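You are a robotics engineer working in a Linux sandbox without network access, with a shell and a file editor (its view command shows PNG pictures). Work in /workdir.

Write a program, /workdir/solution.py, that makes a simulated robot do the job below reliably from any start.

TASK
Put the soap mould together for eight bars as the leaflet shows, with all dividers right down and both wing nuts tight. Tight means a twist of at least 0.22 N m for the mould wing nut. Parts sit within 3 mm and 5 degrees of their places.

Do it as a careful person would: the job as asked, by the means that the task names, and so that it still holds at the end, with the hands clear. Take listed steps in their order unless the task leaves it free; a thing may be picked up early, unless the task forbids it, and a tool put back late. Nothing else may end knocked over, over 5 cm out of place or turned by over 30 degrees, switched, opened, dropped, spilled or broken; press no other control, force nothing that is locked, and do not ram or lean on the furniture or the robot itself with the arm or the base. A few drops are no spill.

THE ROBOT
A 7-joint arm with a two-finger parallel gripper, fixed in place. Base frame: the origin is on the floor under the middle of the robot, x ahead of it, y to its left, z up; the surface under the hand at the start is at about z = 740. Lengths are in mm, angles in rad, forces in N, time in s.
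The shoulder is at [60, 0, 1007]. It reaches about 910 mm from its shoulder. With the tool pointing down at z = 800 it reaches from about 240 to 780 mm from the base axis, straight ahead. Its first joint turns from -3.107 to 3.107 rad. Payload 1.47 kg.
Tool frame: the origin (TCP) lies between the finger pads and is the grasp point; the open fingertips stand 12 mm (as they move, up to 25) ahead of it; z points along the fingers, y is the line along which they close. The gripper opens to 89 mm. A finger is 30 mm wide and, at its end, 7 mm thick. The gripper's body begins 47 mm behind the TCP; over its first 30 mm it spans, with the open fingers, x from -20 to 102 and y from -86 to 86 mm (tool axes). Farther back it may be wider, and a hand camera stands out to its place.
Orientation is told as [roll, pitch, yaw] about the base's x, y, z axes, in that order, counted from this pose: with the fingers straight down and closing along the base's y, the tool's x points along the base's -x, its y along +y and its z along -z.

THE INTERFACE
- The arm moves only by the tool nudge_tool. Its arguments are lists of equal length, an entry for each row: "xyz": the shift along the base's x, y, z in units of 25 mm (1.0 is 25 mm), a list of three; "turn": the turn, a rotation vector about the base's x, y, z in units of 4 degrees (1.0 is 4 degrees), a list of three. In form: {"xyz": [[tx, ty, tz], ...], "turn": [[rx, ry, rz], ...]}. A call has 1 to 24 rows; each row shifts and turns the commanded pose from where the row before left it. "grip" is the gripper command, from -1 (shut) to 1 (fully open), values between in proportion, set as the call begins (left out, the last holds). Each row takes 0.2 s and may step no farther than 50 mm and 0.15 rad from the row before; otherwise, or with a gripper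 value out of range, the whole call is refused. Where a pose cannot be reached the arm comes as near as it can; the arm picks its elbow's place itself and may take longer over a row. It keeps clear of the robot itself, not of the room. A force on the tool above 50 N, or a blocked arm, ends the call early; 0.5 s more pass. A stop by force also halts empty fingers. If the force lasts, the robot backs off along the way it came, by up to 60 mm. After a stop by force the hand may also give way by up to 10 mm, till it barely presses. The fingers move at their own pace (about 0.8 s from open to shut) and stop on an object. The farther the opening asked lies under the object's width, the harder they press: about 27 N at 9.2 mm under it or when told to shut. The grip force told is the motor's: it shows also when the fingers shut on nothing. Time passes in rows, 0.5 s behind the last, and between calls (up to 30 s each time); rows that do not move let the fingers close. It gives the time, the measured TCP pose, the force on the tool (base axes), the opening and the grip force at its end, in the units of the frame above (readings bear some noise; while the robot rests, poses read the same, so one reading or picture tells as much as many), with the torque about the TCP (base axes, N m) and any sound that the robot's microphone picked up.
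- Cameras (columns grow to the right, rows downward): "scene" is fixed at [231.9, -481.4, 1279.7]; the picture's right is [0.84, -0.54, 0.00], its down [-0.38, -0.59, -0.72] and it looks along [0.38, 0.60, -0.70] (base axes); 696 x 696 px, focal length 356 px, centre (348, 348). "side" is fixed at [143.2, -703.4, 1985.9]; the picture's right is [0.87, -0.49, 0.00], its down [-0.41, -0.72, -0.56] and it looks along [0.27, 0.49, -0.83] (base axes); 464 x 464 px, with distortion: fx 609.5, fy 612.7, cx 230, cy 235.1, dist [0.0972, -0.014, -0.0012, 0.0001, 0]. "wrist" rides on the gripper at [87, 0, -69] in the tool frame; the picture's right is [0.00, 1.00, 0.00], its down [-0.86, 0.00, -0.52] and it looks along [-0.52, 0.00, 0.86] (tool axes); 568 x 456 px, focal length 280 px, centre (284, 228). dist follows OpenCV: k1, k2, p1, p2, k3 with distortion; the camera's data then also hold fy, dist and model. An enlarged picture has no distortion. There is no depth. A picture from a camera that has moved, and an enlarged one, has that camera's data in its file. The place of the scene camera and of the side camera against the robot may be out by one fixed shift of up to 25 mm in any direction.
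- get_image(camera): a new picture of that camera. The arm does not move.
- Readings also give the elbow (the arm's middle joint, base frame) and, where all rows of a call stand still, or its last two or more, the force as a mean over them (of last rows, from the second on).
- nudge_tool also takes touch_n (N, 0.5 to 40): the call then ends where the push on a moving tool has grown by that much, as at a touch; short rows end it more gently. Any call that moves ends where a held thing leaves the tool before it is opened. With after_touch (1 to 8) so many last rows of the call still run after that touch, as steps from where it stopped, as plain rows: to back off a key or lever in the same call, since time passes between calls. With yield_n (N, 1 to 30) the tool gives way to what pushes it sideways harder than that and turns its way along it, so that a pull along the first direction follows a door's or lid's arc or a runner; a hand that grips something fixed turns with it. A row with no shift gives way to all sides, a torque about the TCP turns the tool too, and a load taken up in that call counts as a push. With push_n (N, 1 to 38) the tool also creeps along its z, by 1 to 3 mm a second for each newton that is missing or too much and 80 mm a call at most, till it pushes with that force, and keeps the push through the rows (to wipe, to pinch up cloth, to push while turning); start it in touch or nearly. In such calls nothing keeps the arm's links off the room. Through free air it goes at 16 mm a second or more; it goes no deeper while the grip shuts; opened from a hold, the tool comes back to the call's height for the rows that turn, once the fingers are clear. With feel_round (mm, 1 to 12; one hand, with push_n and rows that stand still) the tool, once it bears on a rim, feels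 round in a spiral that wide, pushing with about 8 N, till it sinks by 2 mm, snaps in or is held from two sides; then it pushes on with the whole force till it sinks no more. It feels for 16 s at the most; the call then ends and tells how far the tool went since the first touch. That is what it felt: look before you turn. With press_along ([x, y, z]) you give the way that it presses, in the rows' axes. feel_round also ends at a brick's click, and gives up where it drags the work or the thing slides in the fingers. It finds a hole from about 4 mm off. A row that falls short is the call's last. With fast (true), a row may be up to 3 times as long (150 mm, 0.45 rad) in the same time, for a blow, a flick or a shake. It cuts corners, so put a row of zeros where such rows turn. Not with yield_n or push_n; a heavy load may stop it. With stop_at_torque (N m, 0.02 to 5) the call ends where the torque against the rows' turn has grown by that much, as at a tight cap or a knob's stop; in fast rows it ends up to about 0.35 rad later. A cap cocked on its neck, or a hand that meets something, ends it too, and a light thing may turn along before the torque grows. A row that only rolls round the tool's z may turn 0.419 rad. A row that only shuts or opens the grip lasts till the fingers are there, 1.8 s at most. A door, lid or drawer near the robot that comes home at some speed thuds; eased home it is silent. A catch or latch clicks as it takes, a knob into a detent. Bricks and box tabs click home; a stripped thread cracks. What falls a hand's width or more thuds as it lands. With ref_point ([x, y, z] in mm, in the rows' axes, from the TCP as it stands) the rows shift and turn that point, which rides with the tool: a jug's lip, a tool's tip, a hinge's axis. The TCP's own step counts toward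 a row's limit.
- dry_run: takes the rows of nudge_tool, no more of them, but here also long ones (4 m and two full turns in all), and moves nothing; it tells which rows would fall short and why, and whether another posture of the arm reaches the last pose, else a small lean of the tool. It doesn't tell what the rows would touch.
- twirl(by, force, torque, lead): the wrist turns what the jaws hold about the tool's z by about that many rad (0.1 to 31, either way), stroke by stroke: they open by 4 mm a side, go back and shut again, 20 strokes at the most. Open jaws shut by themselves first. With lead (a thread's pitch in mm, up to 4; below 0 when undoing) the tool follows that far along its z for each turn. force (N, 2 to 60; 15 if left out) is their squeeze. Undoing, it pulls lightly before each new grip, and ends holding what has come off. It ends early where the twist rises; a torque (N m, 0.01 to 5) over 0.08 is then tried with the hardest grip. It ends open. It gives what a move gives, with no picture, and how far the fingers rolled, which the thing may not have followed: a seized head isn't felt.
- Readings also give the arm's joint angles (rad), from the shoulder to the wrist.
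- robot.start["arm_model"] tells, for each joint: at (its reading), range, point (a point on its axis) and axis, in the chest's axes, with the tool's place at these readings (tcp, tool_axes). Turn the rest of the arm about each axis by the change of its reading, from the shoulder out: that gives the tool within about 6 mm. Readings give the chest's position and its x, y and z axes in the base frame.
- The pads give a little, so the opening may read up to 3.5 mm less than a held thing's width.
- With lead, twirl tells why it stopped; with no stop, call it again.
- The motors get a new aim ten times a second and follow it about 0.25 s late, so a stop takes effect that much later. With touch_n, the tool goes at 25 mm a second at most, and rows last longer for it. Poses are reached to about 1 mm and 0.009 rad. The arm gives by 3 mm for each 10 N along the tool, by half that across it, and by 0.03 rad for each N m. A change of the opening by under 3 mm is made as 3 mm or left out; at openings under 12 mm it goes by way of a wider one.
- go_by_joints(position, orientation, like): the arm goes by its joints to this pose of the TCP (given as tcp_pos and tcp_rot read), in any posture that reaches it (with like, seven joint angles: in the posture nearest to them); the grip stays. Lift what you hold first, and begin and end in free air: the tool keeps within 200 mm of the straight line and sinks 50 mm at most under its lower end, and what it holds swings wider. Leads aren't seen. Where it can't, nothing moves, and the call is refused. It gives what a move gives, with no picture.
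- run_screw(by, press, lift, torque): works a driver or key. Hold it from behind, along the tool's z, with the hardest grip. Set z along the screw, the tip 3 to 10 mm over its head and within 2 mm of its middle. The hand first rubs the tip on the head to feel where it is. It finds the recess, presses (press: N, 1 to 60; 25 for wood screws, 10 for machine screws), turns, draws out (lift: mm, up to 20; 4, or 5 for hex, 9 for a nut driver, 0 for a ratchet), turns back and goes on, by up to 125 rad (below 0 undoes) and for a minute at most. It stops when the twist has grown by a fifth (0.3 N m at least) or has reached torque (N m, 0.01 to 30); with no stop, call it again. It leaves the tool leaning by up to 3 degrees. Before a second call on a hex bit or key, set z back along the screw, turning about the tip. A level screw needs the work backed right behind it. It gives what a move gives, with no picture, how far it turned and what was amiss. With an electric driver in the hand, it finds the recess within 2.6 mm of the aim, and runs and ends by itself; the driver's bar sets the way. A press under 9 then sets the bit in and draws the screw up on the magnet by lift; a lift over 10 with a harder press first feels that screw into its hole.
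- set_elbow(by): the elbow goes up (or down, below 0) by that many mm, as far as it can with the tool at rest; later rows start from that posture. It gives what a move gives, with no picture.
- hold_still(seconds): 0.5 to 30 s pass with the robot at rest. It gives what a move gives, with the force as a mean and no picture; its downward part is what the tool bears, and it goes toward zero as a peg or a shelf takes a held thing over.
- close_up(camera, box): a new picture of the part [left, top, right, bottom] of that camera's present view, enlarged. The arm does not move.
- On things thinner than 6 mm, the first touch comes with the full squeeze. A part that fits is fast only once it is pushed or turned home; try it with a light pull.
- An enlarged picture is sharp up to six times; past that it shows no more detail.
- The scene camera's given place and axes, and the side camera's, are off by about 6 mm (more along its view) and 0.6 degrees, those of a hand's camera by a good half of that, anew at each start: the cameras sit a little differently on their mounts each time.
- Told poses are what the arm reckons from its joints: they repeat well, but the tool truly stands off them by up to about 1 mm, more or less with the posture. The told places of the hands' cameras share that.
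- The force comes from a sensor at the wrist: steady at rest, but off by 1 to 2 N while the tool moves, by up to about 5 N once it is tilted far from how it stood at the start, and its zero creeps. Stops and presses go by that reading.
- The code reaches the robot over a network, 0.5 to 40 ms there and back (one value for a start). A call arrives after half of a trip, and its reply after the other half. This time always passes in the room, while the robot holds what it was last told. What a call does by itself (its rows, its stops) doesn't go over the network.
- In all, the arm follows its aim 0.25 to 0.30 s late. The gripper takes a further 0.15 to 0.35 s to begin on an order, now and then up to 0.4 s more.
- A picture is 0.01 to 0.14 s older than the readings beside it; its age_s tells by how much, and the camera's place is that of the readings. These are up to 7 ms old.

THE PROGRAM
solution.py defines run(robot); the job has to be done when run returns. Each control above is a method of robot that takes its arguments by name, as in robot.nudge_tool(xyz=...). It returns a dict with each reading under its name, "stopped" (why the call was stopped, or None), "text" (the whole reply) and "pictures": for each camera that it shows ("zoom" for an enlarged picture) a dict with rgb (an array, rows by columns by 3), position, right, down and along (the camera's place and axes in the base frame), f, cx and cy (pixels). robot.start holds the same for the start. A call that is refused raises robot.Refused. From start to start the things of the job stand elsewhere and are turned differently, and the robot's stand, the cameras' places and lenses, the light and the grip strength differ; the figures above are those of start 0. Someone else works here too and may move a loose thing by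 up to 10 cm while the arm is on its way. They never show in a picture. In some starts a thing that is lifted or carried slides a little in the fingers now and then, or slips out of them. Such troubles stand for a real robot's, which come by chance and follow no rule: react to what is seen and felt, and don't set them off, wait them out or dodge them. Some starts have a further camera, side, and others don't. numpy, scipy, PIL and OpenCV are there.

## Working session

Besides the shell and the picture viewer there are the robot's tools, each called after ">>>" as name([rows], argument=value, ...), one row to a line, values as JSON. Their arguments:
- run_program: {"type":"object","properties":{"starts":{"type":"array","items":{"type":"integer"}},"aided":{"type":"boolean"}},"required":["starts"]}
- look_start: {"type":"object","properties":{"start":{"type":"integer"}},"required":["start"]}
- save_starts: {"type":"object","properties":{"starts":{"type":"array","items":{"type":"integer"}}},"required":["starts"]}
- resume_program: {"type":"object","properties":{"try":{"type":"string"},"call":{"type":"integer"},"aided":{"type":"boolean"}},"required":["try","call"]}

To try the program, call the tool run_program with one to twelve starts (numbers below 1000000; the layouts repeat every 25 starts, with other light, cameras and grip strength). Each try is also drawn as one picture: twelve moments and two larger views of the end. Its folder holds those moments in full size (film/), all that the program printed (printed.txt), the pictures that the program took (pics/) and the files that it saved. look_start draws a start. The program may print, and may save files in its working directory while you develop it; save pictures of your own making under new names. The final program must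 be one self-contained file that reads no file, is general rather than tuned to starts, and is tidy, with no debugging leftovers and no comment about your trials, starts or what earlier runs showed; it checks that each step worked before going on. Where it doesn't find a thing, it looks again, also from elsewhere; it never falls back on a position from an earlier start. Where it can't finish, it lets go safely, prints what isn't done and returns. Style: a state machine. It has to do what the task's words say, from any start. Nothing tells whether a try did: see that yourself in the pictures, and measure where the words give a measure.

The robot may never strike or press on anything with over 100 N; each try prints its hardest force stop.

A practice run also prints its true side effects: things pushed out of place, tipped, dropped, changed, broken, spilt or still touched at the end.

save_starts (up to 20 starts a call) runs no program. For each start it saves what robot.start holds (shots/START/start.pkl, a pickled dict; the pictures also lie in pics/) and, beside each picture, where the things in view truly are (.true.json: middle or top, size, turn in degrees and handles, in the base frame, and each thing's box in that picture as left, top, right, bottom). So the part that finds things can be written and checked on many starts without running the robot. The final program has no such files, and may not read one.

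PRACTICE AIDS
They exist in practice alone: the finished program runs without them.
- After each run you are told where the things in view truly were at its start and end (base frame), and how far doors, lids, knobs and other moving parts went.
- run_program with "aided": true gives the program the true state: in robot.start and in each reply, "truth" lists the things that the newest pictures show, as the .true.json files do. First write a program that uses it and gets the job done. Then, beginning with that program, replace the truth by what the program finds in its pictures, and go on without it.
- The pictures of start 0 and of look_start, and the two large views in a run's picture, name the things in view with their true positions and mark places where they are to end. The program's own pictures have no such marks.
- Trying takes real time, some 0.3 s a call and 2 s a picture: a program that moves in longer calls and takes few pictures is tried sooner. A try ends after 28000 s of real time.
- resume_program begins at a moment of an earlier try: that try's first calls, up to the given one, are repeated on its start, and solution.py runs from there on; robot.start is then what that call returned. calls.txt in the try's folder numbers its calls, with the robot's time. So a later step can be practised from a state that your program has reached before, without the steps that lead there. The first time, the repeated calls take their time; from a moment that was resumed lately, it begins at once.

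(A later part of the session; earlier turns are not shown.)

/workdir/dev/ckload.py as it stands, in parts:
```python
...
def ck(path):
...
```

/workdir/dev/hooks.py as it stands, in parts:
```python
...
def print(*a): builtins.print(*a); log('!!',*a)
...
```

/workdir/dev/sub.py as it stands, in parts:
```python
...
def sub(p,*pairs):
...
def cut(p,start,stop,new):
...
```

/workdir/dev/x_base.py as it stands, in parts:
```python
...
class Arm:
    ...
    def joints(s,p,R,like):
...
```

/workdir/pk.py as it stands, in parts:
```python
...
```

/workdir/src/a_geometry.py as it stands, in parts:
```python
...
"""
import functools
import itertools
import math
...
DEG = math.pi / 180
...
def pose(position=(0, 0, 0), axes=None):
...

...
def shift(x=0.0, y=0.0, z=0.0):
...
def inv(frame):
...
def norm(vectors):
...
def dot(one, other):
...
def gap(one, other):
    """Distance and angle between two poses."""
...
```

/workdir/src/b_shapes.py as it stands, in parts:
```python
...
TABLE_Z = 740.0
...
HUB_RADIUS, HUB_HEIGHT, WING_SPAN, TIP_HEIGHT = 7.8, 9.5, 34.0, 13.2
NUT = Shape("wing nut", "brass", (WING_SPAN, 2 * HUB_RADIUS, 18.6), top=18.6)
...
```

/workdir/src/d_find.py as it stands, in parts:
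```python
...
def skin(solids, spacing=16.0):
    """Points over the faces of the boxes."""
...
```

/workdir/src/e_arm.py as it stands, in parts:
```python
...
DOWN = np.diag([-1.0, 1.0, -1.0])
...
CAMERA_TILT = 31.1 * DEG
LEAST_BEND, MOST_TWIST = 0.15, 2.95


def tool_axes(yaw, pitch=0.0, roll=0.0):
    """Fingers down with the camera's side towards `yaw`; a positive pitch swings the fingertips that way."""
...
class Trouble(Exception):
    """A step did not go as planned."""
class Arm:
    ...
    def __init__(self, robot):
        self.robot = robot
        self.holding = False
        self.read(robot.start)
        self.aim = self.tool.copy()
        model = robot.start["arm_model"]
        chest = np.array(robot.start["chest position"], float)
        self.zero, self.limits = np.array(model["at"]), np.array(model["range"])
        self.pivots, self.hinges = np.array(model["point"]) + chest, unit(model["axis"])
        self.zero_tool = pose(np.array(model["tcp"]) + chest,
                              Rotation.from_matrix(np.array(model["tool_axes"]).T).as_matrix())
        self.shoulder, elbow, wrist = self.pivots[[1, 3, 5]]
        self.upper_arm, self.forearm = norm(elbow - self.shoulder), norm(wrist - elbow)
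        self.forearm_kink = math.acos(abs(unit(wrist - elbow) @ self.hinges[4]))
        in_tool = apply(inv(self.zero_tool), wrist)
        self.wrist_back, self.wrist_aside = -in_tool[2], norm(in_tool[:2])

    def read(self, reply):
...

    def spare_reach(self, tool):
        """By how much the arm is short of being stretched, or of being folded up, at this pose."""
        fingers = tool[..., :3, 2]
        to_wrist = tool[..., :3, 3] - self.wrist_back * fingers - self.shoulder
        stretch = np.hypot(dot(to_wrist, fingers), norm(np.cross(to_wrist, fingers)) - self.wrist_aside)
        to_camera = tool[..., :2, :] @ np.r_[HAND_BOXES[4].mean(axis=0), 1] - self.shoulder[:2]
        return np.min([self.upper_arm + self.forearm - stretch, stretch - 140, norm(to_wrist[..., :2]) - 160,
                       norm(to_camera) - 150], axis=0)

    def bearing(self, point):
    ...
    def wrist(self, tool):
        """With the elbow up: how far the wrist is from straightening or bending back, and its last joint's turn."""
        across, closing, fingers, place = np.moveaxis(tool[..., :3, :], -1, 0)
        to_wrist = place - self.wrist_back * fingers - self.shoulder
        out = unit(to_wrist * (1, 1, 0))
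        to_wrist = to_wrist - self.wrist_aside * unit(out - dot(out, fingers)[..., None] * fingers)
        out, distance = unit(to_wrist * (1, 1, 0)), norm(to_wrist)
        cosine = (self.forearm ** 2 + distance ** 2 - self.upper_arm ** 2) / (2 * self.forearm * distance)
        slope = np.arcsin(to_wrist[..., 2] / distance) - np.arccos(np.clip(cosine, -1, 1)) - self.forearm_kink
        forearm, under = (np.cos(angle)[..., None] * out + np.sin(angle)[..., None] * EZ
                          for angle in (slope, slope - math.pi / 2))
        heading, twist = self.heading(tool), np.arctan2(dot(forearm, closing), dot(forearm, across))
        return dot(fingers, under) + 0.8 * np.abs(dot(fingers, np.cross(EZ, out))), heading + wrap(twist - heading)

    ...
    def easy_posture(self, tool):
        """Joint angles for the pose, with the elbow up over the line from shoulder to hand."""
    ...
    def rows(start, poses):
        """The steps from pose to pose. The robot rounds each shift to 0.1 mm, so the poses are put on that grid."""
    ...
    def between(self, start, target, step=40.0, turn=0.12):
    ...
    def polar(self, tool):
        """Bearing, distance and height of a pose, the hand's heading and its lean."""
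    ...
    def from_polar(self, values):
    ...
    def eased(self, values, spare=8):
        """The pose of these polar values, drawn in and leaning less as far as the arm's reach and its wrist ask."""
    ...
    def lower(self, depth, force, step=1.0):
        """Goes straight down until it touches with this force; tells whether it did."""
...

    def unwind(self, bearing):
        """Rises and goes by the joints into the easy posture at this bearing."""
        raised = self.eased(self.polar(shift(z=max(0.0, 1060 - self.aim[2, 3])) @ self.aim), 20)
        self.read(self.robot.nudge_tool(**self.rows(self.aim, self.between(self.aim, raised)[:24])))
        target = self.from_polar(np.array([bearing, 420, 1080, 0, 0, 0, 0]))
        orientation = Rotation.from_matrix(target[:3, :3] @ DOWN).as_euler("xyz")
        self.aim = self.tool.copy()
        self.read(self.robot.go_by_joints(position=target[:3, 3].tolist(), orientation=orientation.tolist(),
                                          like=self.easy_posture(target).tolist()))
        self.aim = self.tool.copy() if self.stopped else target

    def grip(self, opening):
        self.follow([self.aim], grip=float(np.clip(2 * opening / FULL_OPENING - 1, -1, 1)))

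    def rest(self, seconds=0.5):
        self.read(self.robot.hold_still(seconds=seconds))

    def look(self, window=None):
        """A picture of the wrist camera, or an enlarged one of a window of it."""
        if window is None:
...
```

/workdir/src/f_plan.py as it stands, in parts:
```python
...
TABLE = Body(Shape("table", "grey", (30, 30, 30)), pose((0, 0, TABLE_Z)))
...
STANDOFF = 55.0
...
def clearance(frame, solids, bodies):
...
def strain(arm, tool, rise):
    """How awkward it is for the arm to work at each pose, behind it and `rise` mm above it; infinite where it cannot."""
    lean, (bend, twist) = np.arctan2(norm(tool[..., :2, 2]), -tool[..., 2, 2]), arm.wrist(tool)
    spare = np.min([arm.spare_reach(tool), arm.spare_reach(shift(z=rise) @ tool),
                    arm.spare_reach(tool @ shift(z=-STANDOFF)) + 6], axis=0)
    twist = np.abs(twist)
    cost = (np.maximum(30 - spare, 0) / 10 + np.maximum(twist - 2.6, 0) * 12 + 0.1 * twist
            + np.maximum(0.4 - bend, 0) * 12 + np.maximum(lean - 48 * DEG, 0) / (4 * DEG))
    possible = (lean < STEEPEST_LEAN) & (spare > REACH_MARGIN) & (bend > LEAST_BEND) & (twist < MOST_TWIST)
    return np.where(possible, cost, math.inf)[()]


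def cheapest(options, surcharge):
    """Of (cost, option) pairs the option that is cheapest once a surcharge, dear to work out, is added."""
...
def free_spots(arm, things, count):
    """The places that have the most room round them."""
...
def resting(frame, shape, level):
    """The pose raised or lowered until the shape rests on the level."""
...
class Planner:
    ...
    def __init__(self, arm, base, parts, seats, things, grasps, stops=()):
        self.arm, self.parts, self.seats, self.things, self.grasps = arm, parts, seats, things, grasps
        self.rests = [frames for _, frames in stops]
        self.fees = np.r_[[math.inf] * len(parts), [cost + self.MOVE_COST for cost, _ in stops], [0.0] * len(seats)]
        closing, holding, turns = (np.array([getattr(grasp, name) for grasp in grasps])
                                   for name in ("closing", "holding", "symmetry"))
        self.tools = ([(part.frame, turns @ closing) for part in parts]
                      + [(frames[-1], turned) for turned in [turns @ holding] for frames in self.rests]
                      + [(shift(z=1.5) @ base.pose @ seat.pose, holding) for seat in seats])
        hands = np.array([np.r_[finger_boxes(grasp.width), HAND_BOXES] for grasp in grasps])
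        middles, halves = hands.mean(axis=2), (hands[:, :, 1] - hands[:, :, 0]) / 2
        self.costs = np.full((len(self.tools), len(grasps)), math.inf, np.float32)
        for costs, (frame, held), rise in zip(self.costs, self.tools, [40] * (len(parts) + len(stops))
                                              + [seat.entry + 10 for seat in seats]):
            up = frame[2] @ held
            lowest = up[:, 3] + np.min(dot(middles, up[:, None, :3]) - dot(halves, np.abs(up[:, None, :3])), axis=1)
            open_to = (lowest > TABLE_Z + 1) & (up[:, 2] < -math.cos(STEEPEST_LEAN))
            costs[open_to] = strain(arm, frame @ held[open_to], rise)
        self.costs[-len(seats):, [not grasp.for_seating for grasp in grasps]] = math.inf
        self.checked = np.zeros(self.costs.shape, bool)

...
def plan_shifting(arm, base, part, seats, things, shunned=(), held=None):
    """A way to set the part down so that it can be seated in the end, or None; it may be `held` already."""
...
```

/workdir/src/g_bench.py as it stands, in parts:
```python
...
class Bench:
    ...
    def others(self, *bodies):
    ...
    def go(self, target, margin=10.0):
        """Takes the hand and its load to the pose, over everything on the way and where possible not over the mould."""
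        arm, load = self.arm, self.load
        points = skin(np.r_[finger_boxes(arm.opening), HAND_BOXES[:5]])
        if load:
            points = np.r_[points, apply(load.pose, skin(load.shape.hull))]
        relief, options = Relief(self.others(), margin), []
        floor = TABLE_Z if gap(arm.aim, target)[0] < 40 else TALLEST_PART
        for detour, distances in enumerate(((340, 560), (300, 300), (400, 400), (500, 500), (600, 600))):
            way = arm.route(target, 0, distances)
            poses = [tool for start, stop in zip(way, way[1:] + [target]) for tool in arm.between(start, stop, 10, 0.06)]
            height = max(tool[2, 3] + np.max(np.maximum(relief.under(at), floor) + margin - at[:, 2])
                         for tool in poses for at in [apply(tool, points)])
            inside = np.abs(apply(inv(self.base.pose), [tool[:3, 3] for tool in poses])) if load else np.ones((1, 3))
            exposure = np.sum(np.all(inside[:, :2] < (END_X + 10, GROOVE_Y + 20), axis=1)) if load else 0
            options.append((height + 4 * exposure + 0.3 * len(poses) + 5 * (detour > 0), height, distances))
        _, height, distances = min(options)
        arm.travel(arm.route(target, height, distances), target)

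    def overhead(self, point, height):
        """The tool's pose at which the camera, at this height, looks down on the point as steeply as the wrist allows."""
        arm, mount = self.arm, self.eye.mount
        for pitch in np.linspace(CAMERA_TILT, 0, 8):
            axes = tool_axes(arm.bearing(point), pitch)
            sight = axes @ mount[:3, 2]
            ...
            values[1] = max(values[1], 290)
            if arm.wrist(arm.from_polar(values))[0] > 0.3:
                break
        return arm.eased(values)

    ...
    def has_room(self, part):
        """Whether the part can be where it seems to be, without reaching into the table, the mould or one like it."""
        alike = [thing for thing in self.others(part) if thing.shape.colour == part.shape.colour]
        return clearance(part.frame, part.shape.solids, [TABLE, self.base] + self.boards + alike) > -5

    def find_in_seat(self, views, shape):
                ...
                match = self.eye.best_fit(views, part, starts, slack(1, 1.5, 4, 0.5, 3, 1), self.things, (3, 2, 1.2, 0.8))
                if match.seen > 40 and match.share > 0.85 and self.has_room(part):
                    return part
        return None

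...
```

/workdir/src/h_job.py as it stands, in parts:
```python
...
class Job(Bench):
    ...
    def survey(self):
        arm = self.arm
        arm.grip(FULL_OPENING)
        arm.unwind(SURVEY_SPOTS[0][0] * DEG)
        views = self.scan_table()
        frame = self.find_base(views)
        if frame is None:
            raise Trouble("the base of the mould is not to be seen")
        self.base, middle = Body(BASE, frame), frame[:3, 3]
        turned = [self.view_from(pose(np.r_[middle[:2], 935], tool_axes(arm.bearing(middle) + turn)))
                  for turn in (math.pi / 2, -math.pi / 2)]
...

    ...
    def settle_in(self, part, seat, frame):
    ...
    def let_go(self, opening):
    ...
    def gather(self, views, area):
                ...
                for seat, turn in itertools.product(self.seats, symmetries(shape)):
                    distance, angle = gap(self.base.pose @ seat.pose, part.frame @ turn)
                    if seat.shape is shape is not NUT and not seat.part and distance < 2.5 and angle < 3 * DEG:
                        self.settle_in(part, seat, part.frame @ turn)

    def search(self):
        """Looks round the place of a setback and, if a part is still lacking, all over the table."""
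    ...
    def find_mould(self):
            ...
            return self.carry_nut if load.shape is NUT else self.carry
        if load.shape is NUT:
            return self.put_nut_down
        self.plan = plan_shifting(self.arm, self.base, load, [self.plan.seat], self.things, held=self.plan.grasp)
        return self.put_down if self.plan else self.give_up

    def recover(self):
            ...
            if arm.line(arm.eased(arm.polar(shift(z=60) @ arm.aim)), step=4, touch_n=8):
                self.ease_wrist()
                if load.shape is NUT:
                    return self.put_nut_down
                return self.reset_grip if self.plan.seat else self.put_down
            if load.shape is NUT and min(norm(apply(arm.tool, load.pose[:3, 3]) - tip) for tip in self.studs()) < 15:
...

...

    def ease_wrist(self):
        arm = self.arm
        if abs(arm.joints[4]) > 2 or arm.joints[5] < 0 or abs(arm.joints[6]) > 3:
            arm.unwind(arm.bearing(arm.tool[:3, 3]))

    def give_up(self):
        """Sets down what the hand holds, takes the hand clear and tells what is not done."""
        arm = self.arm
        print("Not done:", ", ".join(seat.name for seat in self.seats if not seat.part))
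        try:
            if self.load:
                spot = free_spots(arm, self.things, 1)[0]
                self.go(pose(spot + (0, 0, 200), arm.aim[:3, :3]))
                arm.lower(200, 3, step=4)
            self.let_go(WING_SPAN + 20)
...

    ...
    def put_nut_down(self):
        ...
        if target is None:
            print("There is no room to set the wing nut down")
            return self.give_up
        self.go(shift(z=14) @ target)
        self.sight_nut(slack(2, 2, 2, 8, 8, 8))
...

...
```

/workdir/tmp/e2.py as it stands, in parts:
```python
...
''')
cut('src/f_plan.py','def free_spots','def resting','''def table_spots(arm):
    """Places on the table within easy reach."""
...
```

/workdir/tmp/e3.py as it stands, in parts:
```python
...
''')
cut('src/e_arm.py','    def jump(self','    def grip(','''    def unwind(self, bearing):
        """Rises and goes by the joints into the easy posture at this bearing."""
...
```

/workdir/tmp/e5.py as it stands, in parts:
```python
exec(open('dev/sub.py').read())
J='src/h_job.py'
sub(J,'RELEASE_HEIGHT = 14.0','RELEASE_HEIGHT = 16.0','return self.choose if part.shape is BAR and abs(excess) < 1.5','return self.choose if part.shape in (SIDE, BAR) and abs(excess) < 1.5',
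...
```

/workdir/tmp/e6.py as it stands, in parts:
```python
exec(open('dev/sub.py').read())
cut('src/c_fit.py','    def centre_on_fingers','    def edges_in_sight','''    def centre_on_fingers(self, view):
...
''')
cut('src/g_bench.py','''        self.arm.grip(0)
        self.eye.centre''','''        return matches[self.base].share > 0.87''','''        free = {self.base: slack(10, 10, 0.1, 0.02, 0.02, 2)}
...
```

```bash
cd /workdir && cat > /tmp/u.py <<'E'
exec(open('/workdir/dev/ckload.py').read())
import re
for r in sorted(glob.glob('runs/033*')+glob.glob('runs/028*')):
    out=[]
    for f in sorted(glob.glob(r+'/ck_*'),key=lambda f:int(re.search(r'ck_(\d+)',f)[1])):
        try: j=ck(f[5:])
        except Exception as e: continue
        a=j.arm; out.append('%.1f'%a.joints[2] if abs(a.joints[2])>.8 else '.')
    print(r[5:],' '.join(out[:70]))
E
python3 /tmp/u.py; W=170 ./lg runs/033_start35 | grep -E "^== |Setback|DROP" | tail -52 | tr '\n' ';'
```

```text
028_start0 . . . . -0.8 . -0.9 -0.9 . . . . . . . . . . . . . . . . . . . . . . . . . . . . . . . . . . . . . . . . . . . . . . . . . . . . . . . . . . . . . .
028_start1 . . . . . . . . . . . . . . . . . . . . . . . . . . . . . . . . . . . . . . . . . . . . . . . . .
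028_start11 . . . . . . . . . . . . . . . . . . . . . . . . . . . . . 1.1 1.1 . . . . . . .
028_start27 . . -1.0 . . . . . . . . . . . . . . . . . . . 1.1 1.1 . . . . 1.2 1.2 . . .
028_start29 . . . . . . . . . . . . . . . . . . . . . . . . . . . . 1.2 1.2 . . .
028_start3 . . . . . . . . . . . . . . . . . . . . . . . . . . . . . . . . . . .
028_start30 . . . . . . . . . . . . . . . . . . . . . . . . . . . . . . . . . . . . . . .
028_start34 . . . . . . . . . . . . . . . . . . . . . . . . . . . . . . .
028_start7 . . . . . . . . . . . . . . . . . . . . . . . . . . . . . . . . .
028_start8 . . . . . . . . . . . . . . . . . . . . .
033_start26 . . . . . . . . . . . . . . . . . . . . . . . . . . . . . . . . . . . . . . . . . . . . . . . . . . . .
033_start33 . . . . . . . . . . . . . . . . . . . . . . . . . . . . . . . . . . . . . . . . . . . . . . . -1.3 -1.3 -3.0 -2.5 -2.5 -2.6 -2.6 -2.6 -1.9 -2.5 . . . . . . . . . . 1.3 1.3 .
033_start34 . . . . . . . . . . . . . . . . . . . . . . . . . . . . . . . . . . . . . . . . . .
033_start35 . . . . . . . . . . . . . . . . . . . . . . . . . . . . . . . . . . . . . . . . . . . . . . . . . . . . . . .
033_start53 . . . . . . . . . . . . . . . . . . . . . . . . . . . . . . . . . . . . . . . . . . .
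033_start54 . . . . . . . . . . . . . . . . . . . . . . . . . . . . . . . . . . . . . . . . . . . . . . . . 1.4 1.4 . . . . . . . . . . . . . . . . . . . .
033_start55 . . . . . . . . . . . . . . . . 1.1 0.9 . 1.1 0.9 . 1.1 0.9 . 1.1 1.0 . 1.1 0.9 . 1.2 1.0 . 1.1 1.0 . 1.2 1.0 . 1.1 0.9 . 1.1 0.9 . 1.1 0.9 . 1.1 0.9 . 1.1 0.9 . 1.2 1.0 . 1.1 0.9 .
033_start57 . . . . . . . . . . . . . . . . . . . . . . . . -2.8 . 1.4 . . . . -2.8 -2.8 -2.5 -2.9 -2.4 -2.5 -2.6 -2.2 -3.0 -2.6 -2.0 . . . -1.9 -0.8 -2.3 -2.7 -2.6 -2.6 -2.6 -2.4 -2.5 -2.4 . . . . . . . . . . . . . . .
== touch_off #555;== enter #562;== sink #570;== press_home #575;== choose #586;== approach #586 CB c0.0 seat;== take #592;== carry #596;DROP CB at [580.37 129.67 896.94 | -0.11 -0.12 -82.74] in base [-123.41 12.15 126.31];!! Setback: the part has left the fingers;== recover #600;== search #604;!! Setback: not to be found: clamp bar;== choose #669;== approach #669 CB c4.0 seat;== take #673;== carry #677;== thread_bar #681;!! Setback: the clamp bar does not find its stud;== recover #731;== reset_grip #733;!! Setback: the clamp bar has to be gripped anew;== inspect #740;== choose #751;== approach #751 CB c0.0 seat;== take #755;== carry #759;== thread_bar #763;!! Setback: the clamp bar does not find its stud;== recover #813;== reset_grip #815;!! Setback: the clamp bar has to be gripped anew;== inspect #822;== choose #830;== approach #830 CB c0.0 seat;== take #836;== carry #840;== thread_bar #846;== sink #850;== choose #856;== search #856;!! Setback: not to be found: clamp bar;== choose #921;== search #921;!! Setback: not to be found: clamp bar;== choose #985;== search #985;!! Setback: not to be found: clamp bar;== choose #1046;== search #1046;!! Setback: not to be found: clamp bar;== give_up #1109;
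```

```bash
cd /workdir && W=150 ./lg runs/033_start35 | sed -n '/== search #604/,/== choose #669/p' | grep -v "^ #" | grep -E " CB " | head -24 | cut -c1-120; ./sv 4 1 033_start35:$(W=150 ./lg runs/033_start35 | sed -n '/== search #604/,$p' | grep -m1 -o "fit v\[[0-9]*" | tr -dc 0-9)
```

```text
 best v[91, 92, 93, 94] CB 277/302 e31 [755.39 398.92 759.87 | -0.30 -0.30 40.84] d[0.65 -0.6 0.01 -0.2 -0.1 -0.24]
 best v[91, 92, 93, 94] CB 362/434 e41 [575.99 142.22 820.60 | -0.23 -0.09 -77.21] d[575.99 142.22 820.6 -0.25 0.08 -77.
 best v[91, 92, 93, 94] CB 72/221 e0 [336.77 91.97 822.75 | 0.00 -0.24 -78.48] d[336.77 91.97 822.75 -0.16 -0.2 -78.49]
 rect CB 0.79 [586.74 144.26 811.18 | 88.85 0.90 102.32]
 best v[91, 92, 93, 94] CB 217/424 e30 [588.42 144.58 808.05 | 90.55 0.67 102.60] d[0. -3.17 1.64 1.69 0.28 0.23]
 best v[91, 92, 93, 94] CB 213/423 e24 [589.10 144.55 806.99 | -89.07 -0.91 -77.47] d[-0.18 7.98 -20.98 179.79 -0.16 0.3
 best v[91, 92, 93, 94] CB 155/426 e0 [595.67 113.20 807.74 | -89.12 -0.86 -77.47] d[-0.01 -1.37 -22.67 179.75 -0.43 -1.
 rect CB 0.72 [570.63 140.73 807.80 | 103.43 3.49 -75.85]
 best v[91, 92, 93, 94] CB 212/423 e24 [591.57 145.40 807.59 | -76.77 0.04 -77.18] d[0.61 -5.15 -20.82 179.76 5.74 0.79]
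 best v[91, 92, 93, 94] CB 158/561 e32 [593.28 147.29 807.63 | -62.46 8.91 -74.12] d[-0.7 3.79 -21.18 -179.76 -5.29 -1.5
 rect CB 0.78 [576.70 141.80 822.51 | -1.15 -1.15 102.95]
 best v[91, 92, 93, 94] CB 357/434 e41 [576.03 142.27 820.49 | 1.19 0.04 102.82] d[0.57 0.59 -2.02 2.34 1.19 -0.13]
 best v[91, 92, 93, 94] CB 165/365 e27 [578.20 142.43 813.67 | -2.63 2.14 102.07] d[0.59 1.86 5.06 -1.47 2.13 -0.85]
 best v[91, 92, 93, 94] CB 250/477 e0 [583.60 107.78 807.40 | -178.67 0.26 102.77] d[-0.01 0.84 -16.07 -179.83 -0.08 -1.
 rect CB 0.74 [575.53 141.84 823.27 | 7.99 -1.12 -77.35]
 best v[91, 92, 93, 94] CB 395/435 e41 [575.84 142.37 820.24 | 2.18 -0.22 -77.23] d[-0.5 -0.01 -3.04 -5.81 0.91 0.04]
 best v[91, 92, 93, 94] CB 269/442 e15 [576.40 141.67 818.88 | -1.51 0.61 -76.95] d[-0.51 -4. 9.45 0.85 -1.48 0.53]
 best v[91, 92, 93, 94] CB 175/482 e27 [572.90 141.39 833.79 | 17.47 9.95 99.41] d[0.49 -1.58 -1.8 -0.97 -1.43 0.43]
 rect CB 0.36 [533.14 135.05 852.31 | -135.01 88.38 66.06]
 best v[91, 92, 93, 94] CB 20/87 e20 [532.17 135.10 855.51 | -144.37 88.01 54.83] d[-3.21 -0.45 0.82 1.86 0.51 0.03]
 rect CB 0.41 [493.67 120.58 868.69 | -18.18 60.73 -162.80]
 best v[91, 92, 93, 94] CB 19/315 e11 [508.23 132.30 858.11 | -162.17 -60.38 17.07] d[0.74 -0.21 -21.47 0.26 179.7 0.72]
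 best v[91, 92, 93, 94] CB 55/417 e14 [491.59 136.24 866.98 | 134.14 52.85 -172.30] d[-1.2 1.12 -0.54 -0.8 -1. -0.22]
 best v[91, 92, 93, 94] CB 20/322 e12 [500.80 109.05 868.59 | 5.57 60.94 -142.53] d[-2.57 -0.19 -20.78 179.05 -0.62 -0.3
```

```bash
cd /workdir && python3 - <<'E'
exec(open('dev/sub.py').read())
sub('src/g_bench.py',
'''        """Whether the part can be where it seems to be, without reaching into the table, the mould or one like it."""
        alike = [thing for thing in self.others(part) if thing.shape.colour == part.shape.colour]
        return clearance(part.frame, part.shape.solids, [TABLE, self.base] + self.boards + alike) > -5
''','''        """Whether the part can be where it seems to be: not in the table, the mould's boards or a thing of its colour."""
        alike = [thing for thing in self.others(part) if thing.shape.colour.endswith(part.shape.colour)]
        return clearance(part.frame, part.shape.solids, [TABLE] + self.boards + alike) > -5
''',
"if match.seen > 40 and match.share > 0.85 and","if match.seen > 40 and match.share > 0.8 and",
'''        arm, load = self.arm, self.load
        points = skin(''','''        arm, load = self.arm, self.load
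        if gap(arm.aim, target)[0] > 100:
            arm.ease_joints()
        points = skin(''',
'''            if arm.wrist(arm.from_polar(values))[0] > 0.3:
''','''            if arm.wrist(arm.from_polar(values))[0] > 0.3 and arm.stretch(arm.from_polar(values)) > EASY_STRETCH:
''')
sub('src/e_arm.py',
"LEAST_BEND, MOST_TWIST = 0.15, 2.95\n","LEAST_BEND, MOST_TWIST, EASY_STRETCH = 0.15, 2.95, 220.0\n",
"        self.holding = False\n        self.read(robot.start)","        self.holding, self.out_of_reach = False, []\n        self.read(robot.start)",
'''    def spare_reach(self, tool):
        """By how much the arm is short of being stretched, or of being folded up, at this pose."""
        fingers = tool[..., :3, 2]
        to_wrist = tool[..., :3, 3] - self.wrist_back * fingers - self.shoulder
        stretch = np.hypot(dot(to_wrist, fingers), norm(np.cross(to_wrist, fingers)) - self.wrist_aside)
''','''    def to_wrist(self, tool):
        return tool[..., :3, 3] - self.wrist_back * tool[..., :3, 2] - self.shoulder

    def stretch(self, tool):
        """The distance that upper arm and forearm have to span."""
        fingers, to_wrist = tool[..., :3, 2], self.to_wrist(tool)
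        return np.hypot(dot(to_wrist, fingers), norm(np.cross(to_wrist, fingers)) - self.wrist_aside)

    def spare_reach(self, tool):
        """By how much the arm is short of being stretched, or of being folded up, at this pose."""
        stretch, to_wrist = self.stretch(tool), self.to_wrist(tool)
''',
'''        across, closing, fingers, place = np.moveaxis(tool[..., :3, :], -1, 0)
        to_wrist = place - self.wrist_back * fingers - self.shoulder
''','''        (across, closing, fingers), to_wrist = np.moveaxis(tool[..., :3, :3], -1, 0), self.to_wrist(tool)
''',
'''                self.aim = self.tool.copy()
                raise Trouble("the arm falls short of a pose")''','''                self.aim = self.tool.copy()
                self.out_of_reach.append(poses[-1])
                raise Trouble("the arm falls short of a pose")''')
cut('src/e_arm.py','    def unwind(self, bearing):','    def grip(self','''    def unwind(self, bearing):
        """Rises and goes by the joints into the easy posture at this bearing."""
        height = 1130 if self.holding else 1080
        raised = self.eased(self.polar(shift(z=max(0.0, height - 20 - self.aim[2, 3])) @ self.aim), 20)
        self.read(self.robot.nudge_tool(**self.rows(self.aim, self.between(self.aim, raised)[:24])))
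        target = self.from_polar(np.array([bearing, 420, height, 0, 0, 0, 0]))
        orientation = Rotation.from_matrix(target[:3, :3] @ DOWN).as_euler("xyz")
        self.aim = self.tool.copy()
        with contextlib.suppress(self.robot.Refused):
            self.read(self.robot.go_by_joints(position=target[:3, 3].tolist(), orientation=orientation.tolist(),
                                              like=self.easy_posture(target).tolist()))
            self.aim = self.tool.copy() if self.stopped else target

    def ease_joints(self):
        """Unwinds an arm whose elbow has swung far aside or whose wrist has turned over."""
        if np.any(np.abs(self.joints[[2, 4, 6]]) > (1.25, 2.2, 3)) or self.joints[5] < 0:
            self.unwind(self.bearing(self.tool[:3, 3]))

''')
sub('src/a_geometry.py',"import functools\n","import contextlib\nimport functools\n")
sub('src/f_plan.py',
'''            + np.maximum(0.4 - bend, 0) * 12 + np.maximum(lean - 48 * DEG, 0) / (4 * DEG))
''','''            + np.maximum(0.4 - bend, 0) * 12 + np.maximum(lean - 48 * DEG, 0) / (4 * DEG)
            + np.maximum(EASY_STRETCH - arm.stretch(tool @ shift(z=-STANDOFF)), 0) / 8)
    for missed in arm.out_of_reach:
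        off = tool - missed
        cost = cost + 15 * (norm(off[..., :2, 3]) < 60) * (norm(norm(off[..., :3, :3])) < 0.6)
''',
'''        for costs, (frame, held), rise in zip(self.costs, self.tools, [40] * (len(parts) + len(stops))
                                              + [seat.entry + 10 for seat in seats]):
''','''        rises = [40] * (len(parts) + len(stops)) + [seat.entry + 10 for seat in seats]
        firsts = [None] * len(parts) + [frames[0] if frames[1:] else None for frames in self.rests] + [None] * len(seats)
        for costs, (frame, held), rise, first in zip(self.costs, self.tools, rises, firsts):
''',
'''            costs[open_to] = strain(arm, frame @ held[open_to], rise)
''','''            costs[open_to] = np.max([strain(arm, at @ held[open_to], rise) for at in (frame, first) if at is not None], axis=0)
''')
sub('src/h_job.py',
'''                    distance, angle = gap(self.base.pose @ seat.pose, part.frame @ turn)
                    if seat.shape is shape is not NUT and not seat.part and distance < 2.5 and angle < 3 * DEG:
                        self.settle_in(part, seat, part.frame @ turn)
''','''                    distance, angle = gap(shift(z=-1) @ self.base.pose @ seat.pose, part.frame @ turn)
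                    if seat.shape is shape is not NUT and not seat.part and distance < 3 and angle < 4 * DEG:
                        self.settle_in(part, seat, part.frame @ turn)
''',
'''        if load.shape is NUT:
            return self.put_nut_down
        self.plan = plan_shifting(self.arm, self.base, load, [self.plan.seat], self.things, held=self.plan.grasp)
        return self.put_down if self.plan else self.give_up
''','''        return self.put_nut_down if load.shape is NUT else self.find_rest

    def find_rest(self):
        """Finds a way to leave the board that is in the hand."""
        seats = [seat for seat in self.seats if seat.shape is self.load.shape and not seat.part]
        self.plan = plan_shifting(self.arm, self.base, self.load, seats, self.things, held=self.plan.grasp)
        return self.put_down if self.plan else self.lay_down

    def lay_down(self):
        """Lowers the load onto the most open spot of the table, however it is held, and lets it go there."""
        arm, load = self.arm, self.load
        spot = free_spots(arm, self.things, 1)[0]
        tool = pose(spot, tool_axes(arm.bearing(spot)))
        self.go(shift(z=30) @ resting(tool @ load.pose, load.shape, TABLE_Z) @ inv(load.pose))
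        arm.lower(60, 3, step=2)
        self.scene = spot
        self.loose.remove(load)
        self.let_go(arm.opening + 20)
        return self.search
''',
"                self.ease_wrist()\n                if load","                if load",
"return self.reset_grip if self.plan.seat else self.put_down","return self.reset_grip if self.plan.seat else self.find_rest",
"        self.ease_wrist()\n        if self.axis","        arm.ease_joints()\n        if self.axis",
'''    def ease_wrist(self):
        arm = self.arm
        if abs(arm.joints[4]) > 2 or arm.joints[5] < 0 or abs(arm.joints[6]) > 3:
            arm.unwind(arm.bearing(arm.tool[:3, 3]))

''','',
'''        arm = self.arm
        print("Not done:", ", ".join(seat.name for seat in self.seats if not seat.part))
        try:
            if self.load:
                spot = free_spots(arm, self.things, 1)[0]
                self.go(pose(spot + (0, 0, 200), arm.aim[:3, :3]))
                arm.lower(200, 3, step=4)
            self.let_go(WING_SPAN + 20)
''','''        print("Not done:", ", ".join(seat.name for seat in self.seats if not seat.part))
        try:
            if self.load:
                self.lay_down()
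            self.let_go(WING_SPAN + 20)
''',
'''            print("There is no room to set the wing nut down")
            return self.give_up
''','''            return self.lay_down
''')
E
cat src/f_plan_nut.py src/d_nut.py; W=170 ./lg runs/033_start57 | grep -E "^== |Setback|DROP" | sed -n '1,110p' | tr '\n' ';' | sed 's/== //g'
```

```text
# ---------------------------------------------------------------- planning for the wing nuts

STAND_UP_PITCH = 63 * DEG


@dataclass
class NutGrasp:
    """How a nut is taken, and whether it can be screwed on that way or has to be set down again."""
    tool: np.ndarray
    width: float
    for_screwing: bool
    play: float = 5.0

    @property
    def opening(self):
        return self.width + 2 * self.play


def stands(frame):
    return frame[2, 2] > math.cos(12 * DEG)


def nut_grasps(frame):
    """Ways to take a nut from where it rests, with their cost."""
    level = apply(frame, np.concatenate(NUT_PIECES))[:, 2].min()
    holds = [(EX, TIP_HEIGHT, WING_SPAN), (EY, 5.0, 2 * HUB_RADIUS) if stands(frame) else (EZ, NUT.middle[2], NUT.size[2])]
    for (across, height, width), flip, pitch, roll, aside in itertools.product(
            holds, (-1, 1), (0, -3, -10, 10, -20, 20, -30, 30), (0, -7, 7), (0, -7, 7, -11, 11, -14, 14)):
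        closing, point = frame[:3, :3] @ across, apply(frame, (0, 0, height))
        flat, droop = closing * (1, 1, 0), max(0.0, width / 2 * abs(closing[2]) - 1.3) * (across is EX)
        if norm(flat) < 0.88:
            continue
        width *= norm(flat) if across is EX else 1
        axes = tool_axes(math.atan2(flat[1], flat[0]) + flip * math.pi / 2, pitch * DEG, roll * DEG)
        axes = rot(0.07 * np.cross(flat, closing)) @ axes
        for_screwing = across is EY and pitch == roll == aside == 0
        for_tipping = across is EX and aside == -7 and pitch <= 0 and axes[:, 0] @ frame[:3, 2] > 0.7
        cost = 0 if for_screwing or for_tipping else 8 + abs(aside) / 2
        tool = pose(point - axes @ (aside, 0, fingertip_reach(width)), axes)
        lowest = apply(tool, corners(box(-15.5, 15.5, -width / 2 - 7, width / 2 + 7, 0, fingertip_reach(width))))
        depth = (lowest[:, 2].min() - level) / -axes[2, 2]
        if depth - droop > 1.8:
            cost += abs(pitch + 2) / 6 + abs(roll) / 4 + max(0.0, 4 - depth + droop)
            for play in (5.0, 2.5):
                yield cost + 5 - play, NutGrasp(tool @ shift(z=depth), width, for_screwing, play)


def plan_nut_grasp(arm, nut, things, like=None):
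    """The best way to take the nut, or None; a way `like` an earlier one is preferred."""
    around = [thing for thing in things if thing not in (nut, TABLE)]
    options = [(cost + strain(arm, grasp.tool, 40) + (0 if like is None else gap(like, grasp.tool)[1] / 3), grasp)
               for cost, grasp in nut_grasps(nut.pose)]
    for cost, grasp in sorted(options, key=lambda option: option[0]):
        if cost < math.inf and min(hand_clearance(shift(z=rise) @ grasp.tool, grasp.opening, around)
                                   for rise in (2.5, 30)) > 1.5:
            return grasp
    return None


def plan_nut_rest(arm, nut, things):
    """The tool's pose that sets the held nut down on a free spot: tipped up onto its hub, or level."""
    around = [thing for thing in things if thing not in (nut, TABLE)]
    here, hub_stands_out, options = arm.aim @ nut.pose, nut.pose[0, 3] < -16, []
    for spot, heading in itertools.product(table_spots(arm, things), np.arange(-105, 106, 15) * DEG):
        axes = tool_axes(arm.bearing(spot) + heading)
        if hub_stands_out and tool_axes(0, STAND_UP_PITCH)[2] @ nut.pose[:3, 2] > math.cos(36 * DEG) > here[2, 2]:
            axes = axes @ rot(EY * STAND_UP_PITCH)
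        else:
            axis = axes @ nut.pose[:3, 2]
            wanted = EZ if here[2, 2] > 0.7 else unit(axis * (1, 1, 0))
            axes = rot(unit(np.cross(axis, wanted)) * math.acos(min(axis @ wanted, 1))) @ axes
        tool = set_down(pose(spot, axes @ nut.pose[:3, :3]), TABLE_Z) @ inv(nut.pose)
        options.append((strain(arm, tool, 40) + norm(spot[:2] - here[:2, 3]) / 150 + abs(norm(spot[:2]) - 540) / 150
                        + abs(heading - arm.heading(arm.aim)) / 3, tool))

    def crowding(tool):
        room = min(hand_clearance(tool, 60, around), clearance(tool @ nut.pose, NUT.solids, around) - 30)
        return max(0, 50 - room) / 10 if room > 10 else math.inf
    return cheapest(options, crowding)


# ---------------------------------------------------------------- the wing nuts in pictures

LYING = spin(EX * 93 * DEG)
NUT_ATTITUDES = (np.eye(4), LYING, LYING @ spin(EZ * 19 * DEG), LYING @ spin(-EZ * 19 * DEG), spin(EX * 125 * DEG))


def brass(view, grey, wooden):
    """From 0 to 1, how surely each pixel is brass; `grey` is the table's colour, and `wooden` marks where wood is."""
    red, green, blue = np.moveaxis(cv2.GaussianBlur(view.rgb, (0, 0), 1.0) * (grey.mean() / grey), -1, 0)
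    yellow = (green - blue - 0.5 * np.maximum(red - green, 0)) / (red + green + blue + 30)
    return ramp(yellow - 0.027 * wooden, 0.033, 0.063)


def set_down(frame, level):
    """The nut's pose, raised or lowered until it rests on the level."""
    return shift(z=level - apply(frame, np.concatenate(NUT_PIECES))[:, 2].min()) @ frame


class NutOutline:
    """Compares the outline of a nut at some pose with the brass in a few enlarged views."""
    SHRINK = 6

    def __init__(self, eye, views, grey, others):
        self.eye, self.views, self.targets, self.valid = eye, views, [], []
        for view in views:
            covered = outline_mask(eye, view, view.tool, finger_boxes(view.opening + 0.6))
            wooden = np.any([outline_mask(eye, view, body.frame, body.shape.bounds[None], 2)
                             for body in others if "wood" in body.shape.colour], axis=0)
            metal = brass(view, grey, wooden)
            glare = (metal < 0.9) & (view.rgb[..., 1] > 215)
            self.valid.append(np.float32(~covered & ~glare))
            self.targets.append(self.coarse(metal * self.valid[-1]))

    def coarse(self, image):
        small = cv2.resize(image, None, fx=1 / self.SHRINK, fy=1 / self.SHRINK, interpolation=cv2.INTER_AREA)
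        return cv2.GaussianBlur(small, (0, 0), 1.0)

    def drawn(self, nut):
        for view, valid in zip(self.views, self.valid):
            image = np.zeros(valid.shape, np.uint8)
            for piece in NUT_PIECES:
                pixels = self.eye.project(view, apply(view.frame_of(nut), piece)).clip(-4000, 4000)
                cv2.fillConvexPoly(image, cv2.convexHull(np.int32(np.round(16 * pixels))), 255, cv2.LINE_AA, 4)
            yield self.coarse(image * valid / 255)

    def agreement(self, nut):
        """The share that the drawn outline and the brass next to it have in common."""
        common = either = 1e-6
        for image, target in zip(self.drawn(nut), self.targets):
            target = target * cv2.dilate(np.uint8(image > 0.3), np.ones((13, 13), np.uint8))
            common, either = common + np.minimum(image, target).sum(), either + np.maximum(image, target).sum()
        return common / either * (either > 30)

    def fit(self, nut, freedom, level=None):
        """Moves the nut onto the brass, within `freedom`; with `level` it stays at rest on that height."""
        start = nut.pose @ shift(*NUT.middle)

        def errors(change):
            nut.pose = nudged(start, change * freedom) @ shift(*-NUT.middle)
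            if level is not None:
                nut.pose = set_down(nut.pose, level)
            return np.concatenate([0.5 * change] + [(image - target).ravel()
                                                    for image, target in zip(self.drawn(nut), self.targets)])

        def slopes(change):
            steps = np.diag(np.minimum(slack(0.25, 0.25, 0.25, 1.5, 1.5, 1.5) / freedom, 1))
            return np.array([(errors(change + step) - errors(change - step)) / (2 * step.sum()) for step in steps]).T

        errors(optimize.least_squares(errors, np.zeros(6), slopes, xtol=0.01, ftol=0.002, max_nfev=14).x)
        return self.agreement(nut)

    def search(self, nut, level):
        """Tries the nut in each way that it can rest, at the brass nearest to its last known place."""
        labels, count = ndimage.label(self.targets[0] > 0.5)
        blobs = [np.argwhere(labels == k + 1) for k in range(count)]
        places = [self.eye.on_level(self.views[0], (blob.mean(axis=0)[::-1] + 0.5) * self.SHRINK, level + 8)
                  for blob in blobs if len(blob) > 25]
        if not places:
            return 0.0
        place = min(places, key=lambda point: norm(point - apply(nut.pose, NUT.middle)))
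        trials = [max((Body(NUT, set_down(flat_pose(*place, yaw) @ attitude @ shift(*-NUT.middle), level))
                       for yaw in np.arange(0, 360, 15) * DEG), key=self.agreement) for attitude in NUT_ATTITUDES]
        shares = [self.fit(trial, slack(4, 4, 4, 5, 8, 8), level) for trial in trials]
        nut.pose = trials[int(np.argmax(shares))].pose
        return max(shares)


survey #0;choose #35;approach #35 LS c0.0 seat;take #41;carry #45;touch_off #48;enter #55;DROP LS at [417.85 89.34 818.37 | 0.11 0.04 156.42] in base [2.99 -66.41 29.65];DROP did not fall;sink #73;press_home #79;choose #90;approach #90 LS c0.0 seat;take #94;carry #98;touch_off #101;enter #113;DROP LS at [369.31 -35.05 816.78 | 0.17 1.07 -24.10] in base [-1.82 66.98 27.88];DROP did not fall;!! Setback: the long side does not find its second groove;recover #147;reset_grip #149;!! Setback: the long side has to be gripped anew;inspect #157;choose #165;approach #165 LS c0.0 seat;take #169;carry #173;touch_off #176;enter #183;sink #189;choose #195;approach #195 SE c0.0 seat;take #199;carry #203;touch_off #206;enter #213;sink #221;DROP SE at [494.06 -17.24 845.57 | -0.17 0.34 66.21] in base [-107.87 -0.11 59.49];!! Setback: the part has left the fingers;recover #225;search #229;choose #242;approach #242 SE c0.0 seat;take #246;carry #250;DROP SE at [370.75 85.80 926.47 | 0.00 0.13 -114.42] in base [45.86 -44.54 140.71];!! Setback: the part has left the fingers;recover #253;search #257;choose #272;approach #272 SE c7.5 [349.48 -371.21 804.50 | 41.00 -90.00 0.00];take #276;put_down #280;DROP SE at [655.25 -187.22 866.33 | 177.89 -49.41 -46.03] in base [-307.44 82.53 120.81];!! Setback: the part has left the fingers;recover #284;search #288;choose #302;approach #302 SE c2.6 [368.35 -354.81 790.00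 | 0.00 0.00 -49.00];choose #306;approach #306 SE c1.3 [368.35 -354.81 790.00 | 0.00 0.00 -49.00];choose #311;approach #311 SE c1.3 [368.35 -354.81 790.00 | 0.00 0.00 -49.00];take #316;put_down #320;DROP SE at [536.32 -192.50 903.36 | -0.40 0.09 18.31] in base [-217.71 143.18 117.65];!! Setback: the part has left the fingers;recover #323;search #327;choose #342;approach #342 LS c14.5 [370.30 -326.88 874.00 | -94.00 -90.00 0.00];take #347;put_down #351;inspect #360;!! Setback: a long side is not where it was;search #370;choose #413;approach #413 LS c11.7 [689.80 19.70 874.00 | -45.00 90.00 0.00];take #419;put_down #423;!! Setback: the arm falls short of a pose;recover #425;!! Setback: the arm falls short of a pose;break_out #427;recover #429;put_down #431;inspect #441;choose #449;approach #449 LS c5.3 seat;take #454;carry #458;touch_off #462;enter #469;sink #475;choose #481;approach #481 LS c12.7 [340.42 -352.86 874.00 | -176.00 90.00 0.00];take #486;put_down #490;inspect #499;!! Setback: a long side is not where it was;search #509;choose #526;approach #526 LS c11.7 [650.20 19.70 874.00 | -135.00 90.00 0.00];take #532;put_down #536;inspect #546;choose #556;approach #556 LS c7.5 [670.00 -0.10 796.00 | 0.00 0.00 90.00];take #560;
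```

```bash
cd /workdir && W=170 ./lg runs/033_start57 | sed -n '/== take #347/,/== search #370/p;/== take #486/,/== search #509/p'; W=170 ./lg runs/033_start57 | sed -n '/== choose #413/,/== take #419/p'
```

```text
== take #347
 #348 n2 p 487.0 135.4 805.4 F -0.3 0.4 0.7 M -0.04 -0.10 0.06 o70.0 e -0.2 -0.6 0.8
 #349 n10 touch=5 p 459.2 137.1 781.4 F -0.4 0.6 0.3 M -0.05 -0.08 0.07 o70.0 e -0.7 -0.1 0.2
 #350 n1 grip=-1.0 p 460.2 137.0 781.5 F 0.0 0.7 0.2 M -0.05 -0.02 0.03 o56.1 e 0.3 -0.2 0.3
 #351 n5 touch=15 p 459.9 136.5 806.1 F -0.3 0.3 -1.1 M -0.02 -0.09 0.05 o56.1 e -0.0 -0.7 -0.1
== put_down #351
 #352 n24 p 649.7 -104.8 966.9 F -0.4 0.8 -2.1 M -0.09 -0.04 0.03 o56.1 
 #353 n22 p 394.9 -357.0 967.8 F 0.1 0.4 -0.8 M -0.04 -0.11 0.04 o56.1 e -0.0 -0.3 0.5
 #354 n3 p 394.8 -356.9 917.9 F -0.3 0.2 -0.7 M -0.02 -0.14 0.03 o56.1 e -0.1 -0.2 0.2
 fit v[49] LS* 0/0 e0 d[0. 0 0. 0 0. 0.]
 #356 n1 p 395.0 -357.1 915.6 F -0.2 0.5 -1.0 M -0.06 -0.10 0.07 o56.1 e 0.1 -0.4 -0.1
 #357 n11 touch=2.5 p 395.1 -357.1 896.3 F -0.1 0.7 0.8 M -0.05 -0.07 0.06 o56.1 TOUCH11: e 0.2 -0.4 -0.0
 #358 n1 p 395.1 -357.0 896.3 F -0.1 0.7 0.3 M -0.05 -0.06 0.06 o56.1 e 0.2 -0.3 0.0
 #359 n1 grip=0.58 p 395.1 -357.0 896.3 F -0.2 0.1 0.3 M 0.00 -0.06 0.03 o70.4 e 0.2 -0.3 0.0
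 #360 n7 p 433.6 -359.9 934.9 F -0.2 0.3 0.2 M -0.03 -0.04 0.04 o70.4 e -0.1 -0.5 -0.3
== inspect #360
 #361 n1 grip=1.0 p 433.6 -359.9 934.9 F -0.2 0.5 0.4 M -0.04 -0.07 0.06 o88.4 e -0.1 -0.5 -0.3
 #362 n17 p 281.2 -357.6 1093.9 F 0.4 -0.2 0.0 M 0.02 0.07 -0.02 o88.4 e -0.0 -0.3 0.4
 #363 s by=100 p 281.2 -357.7 1093.2 F 0.3 0.1 -0.4 M -0.04 0.03 -0.02 o88.4 
 #364 n1 p 281.3 -357.6 1093.6 F 0.2 -0.1 -0.1 M 0.00 0.04 -0.01 o88.4 e 0.1 -0.3 0.1
 #366 n6 p 379.0 -273.1 1093.9 F 0.2 0.0 -0.2 M -0.01 0.01 -0.01 o88.4 e -0.3 0.1 0.4
 #367 s by=100 p 379.3 -272.7 1093.9 F 0.5 -0.2 0.0 M 0.02 0.08 -0.01 o88.4 
 #368 n1 p 379.4 -274.2 1093.4 F 0.1 0.0 0.0 M 0.00 0.02 0.00 o88.4 e 0.1 -1.0 -0.1
 #369 n1 p 378.8 -273.3 1093.3 F 0.0 -0.3 -0.3 M 0.02 0.00 0.02 o88.4 e -0.5 -0.1 -0.2
 best v[50, 51] LS 32/92 e32 [362.91 -326.49 873.93 | 106.85 -88.47 166.60] d[-0.07 -7.4 -0.13 7.45 -0.35 -1.49]
!! Setback: a long side is not where it was
== search #370
== take #486
 #487 n2 p 421.1 -368.6 800.1 F 0.5 0.2 -0.2 M -0.03 0.06 0.00 o70.0 e -0.1 -0.3 0.5
 #488 n9 touch=5 p 438.0 -368.4 767.7 F 0.3 0.1 0.3 M -0.02 0.06 0.00 o70.0 e -0.1 -0.1 -0.1
 #489 n1 grip=-1.0 p 438.0 -368.4 767.9 F -0.1 0.1 0.0 M -0.02 -0.08 0.02 o56.1 e -0.1 -0.1 0.1
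 #490 n5 touch=15 p 437.5 -368.1 792.6 F 0.2 0.1 -1.4 M -0.01 0.16 0.00 o56.1 e -0.6 0.2 -0.2
== put_down #490
 #491 n22 p 369.2 -334.4 1038.2 F 0.1 -0.3 -1.3 M 0.09 0.04 -0.02 o56.1 e -0.6 -0.4 -0.2
 #492 n3 p 369.9 -334.2 992.9 F 0.0 0.1 -0.9 M 0.09 0.02 0.00 o56.1 e 0.1 -0.2 0.2
 fit v[71] LS* 0/0 e0 d[0. 0 0. 0 0. 0.]
 #494 n1 p 369.7 -333.9 991.0 F 0.0 -0.3 -1.3 M 0.08 0.02 0.00 o56.1 e -0.1 0.1 0.3
 #495 n11 touch=2.5 p 369.3 -334.0 970.1 F 0.1 -0.2 -1.3 M 0.07 0.02 0.00 o56.1 e -0.5 0.0 0.4
 #496 n18 touch=2 p 369.6 -334.4 963.5 F 0.1 -0.1 -0.3 M 0.01 0.06 0.00 o56.1 TOUCH12: e -0.2 -0.4 0.0
 #497 n1 p 369.7 -334.4 963.5 F 0.2 0.2 0.1 M 0.03 0.05 -0.01 o56.1 e -0.1 -0.4 0.0
 #498 n1 grip=0.58 p 369.7 -334.2 963.9 F -0.4 0.5 1.6 M 0.07 0.03 0.01 o69.7 e -0.1 -0.2 0.4
 #499 n7 p 373.1 -286.0 989.5 F 0.2 -0.1 0.2 M 0.03 0.04 -0.03 o69.7 e -0.1 -0.4 0.1
== inspect #499
 #500 n1 grip=1.0 p 373.2 -285.7 989.4 F 0.2 -0.1 0.2 M 0.03 0.03 -0.02 o88.7 e 0.0 -0.1 0.0
 #501 n24 p 251.6 -231.7 1062.1 F 0.0 0.4 -0.1 M -0.05 0.01 0.02 o88.7 
 #502 n23 p 281.7 -357.7 1093.8 F 0.4 0.1 -0.4 M -0.04 0.04 -0.03 o88.7 e 0.5 -0.4 0.3
 #503 s by=100 p 280.9 -357.4 1093.0 F 0.2 -0.2 -0.2 M 0.01 0.02 0.00 o88.7 
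 #504 n1 p 281.1 -357.5 1093.7 F 0.3 0.2 -0.1 M -0.03 0.05 -0.02 o88.7 e -0.1 -0.2 0.2
 #506 n14 p 379.9 -273.5 1093.9 F 0.4 -0.2 -0.3 M 0.00 0.04 -0.01 o88.7 e 0.6 -0.3 0.4
 #507 s by=100 p 379.7 -273.4 1094.0 F 0.1 0.0 -0.2 M 0.00 0.01 -0.01 o88.7 
 #508 n1 p 378.8 -273.0 1093.8 F 0.1 0.0 -0.2 M 0.00 0.01 0.00 o88.7 e -0.5 0.2 0.3
 best v[72, 73] LS 12/92 e12 [339.93 -345.60 869.66 | 113.32 88.73 -80.28] d[4.34 -7.21 1. 9.6 0.4 1.21]
!! Setback: a long side is not where it was
== search #509
== choose #413
== approach #413 LS c11.7 [689.80 19.70 874.00 | -45.00 90.00 0.00]
 #414 n1 grip=0.58 p 335.8 348.2 1065.5 F 0.1 0.3 0.1 M -0.05 0.02 0.00 o70.4 e -0.2 -0.4 -0.0
 #415 n24 p 436.0 131.6 973.2 F 0.4 0.2 -0.1 M -0.04 0.08 -0.03 o70.4 
 #416 n24 p 398.9 -87.0 876.3 F 0.0 0.6 0.5 M -0.09 -0.04 0.05 o70.4 
 #417 n6 p 370.9 -121.9 856.4 F -0.2 0.4 0.5 M -0.09 -0.05 0.01 o70.4 e 0.0 0.0 -0.1
 #418 n2 p 370.9 -122.4 824.7 F 0.1 0.4 0.4 M -0.08 -0.01 0.04 o70.4 e 0.0 -0.5 -0.6
 best v[63] LS 311/317 e187 [363.27 -53.45 770.79 | 63.41 0.11 156.15] d[-1.43 -0.72 -0.08 0.73 0 -0.09]
== take #419
```

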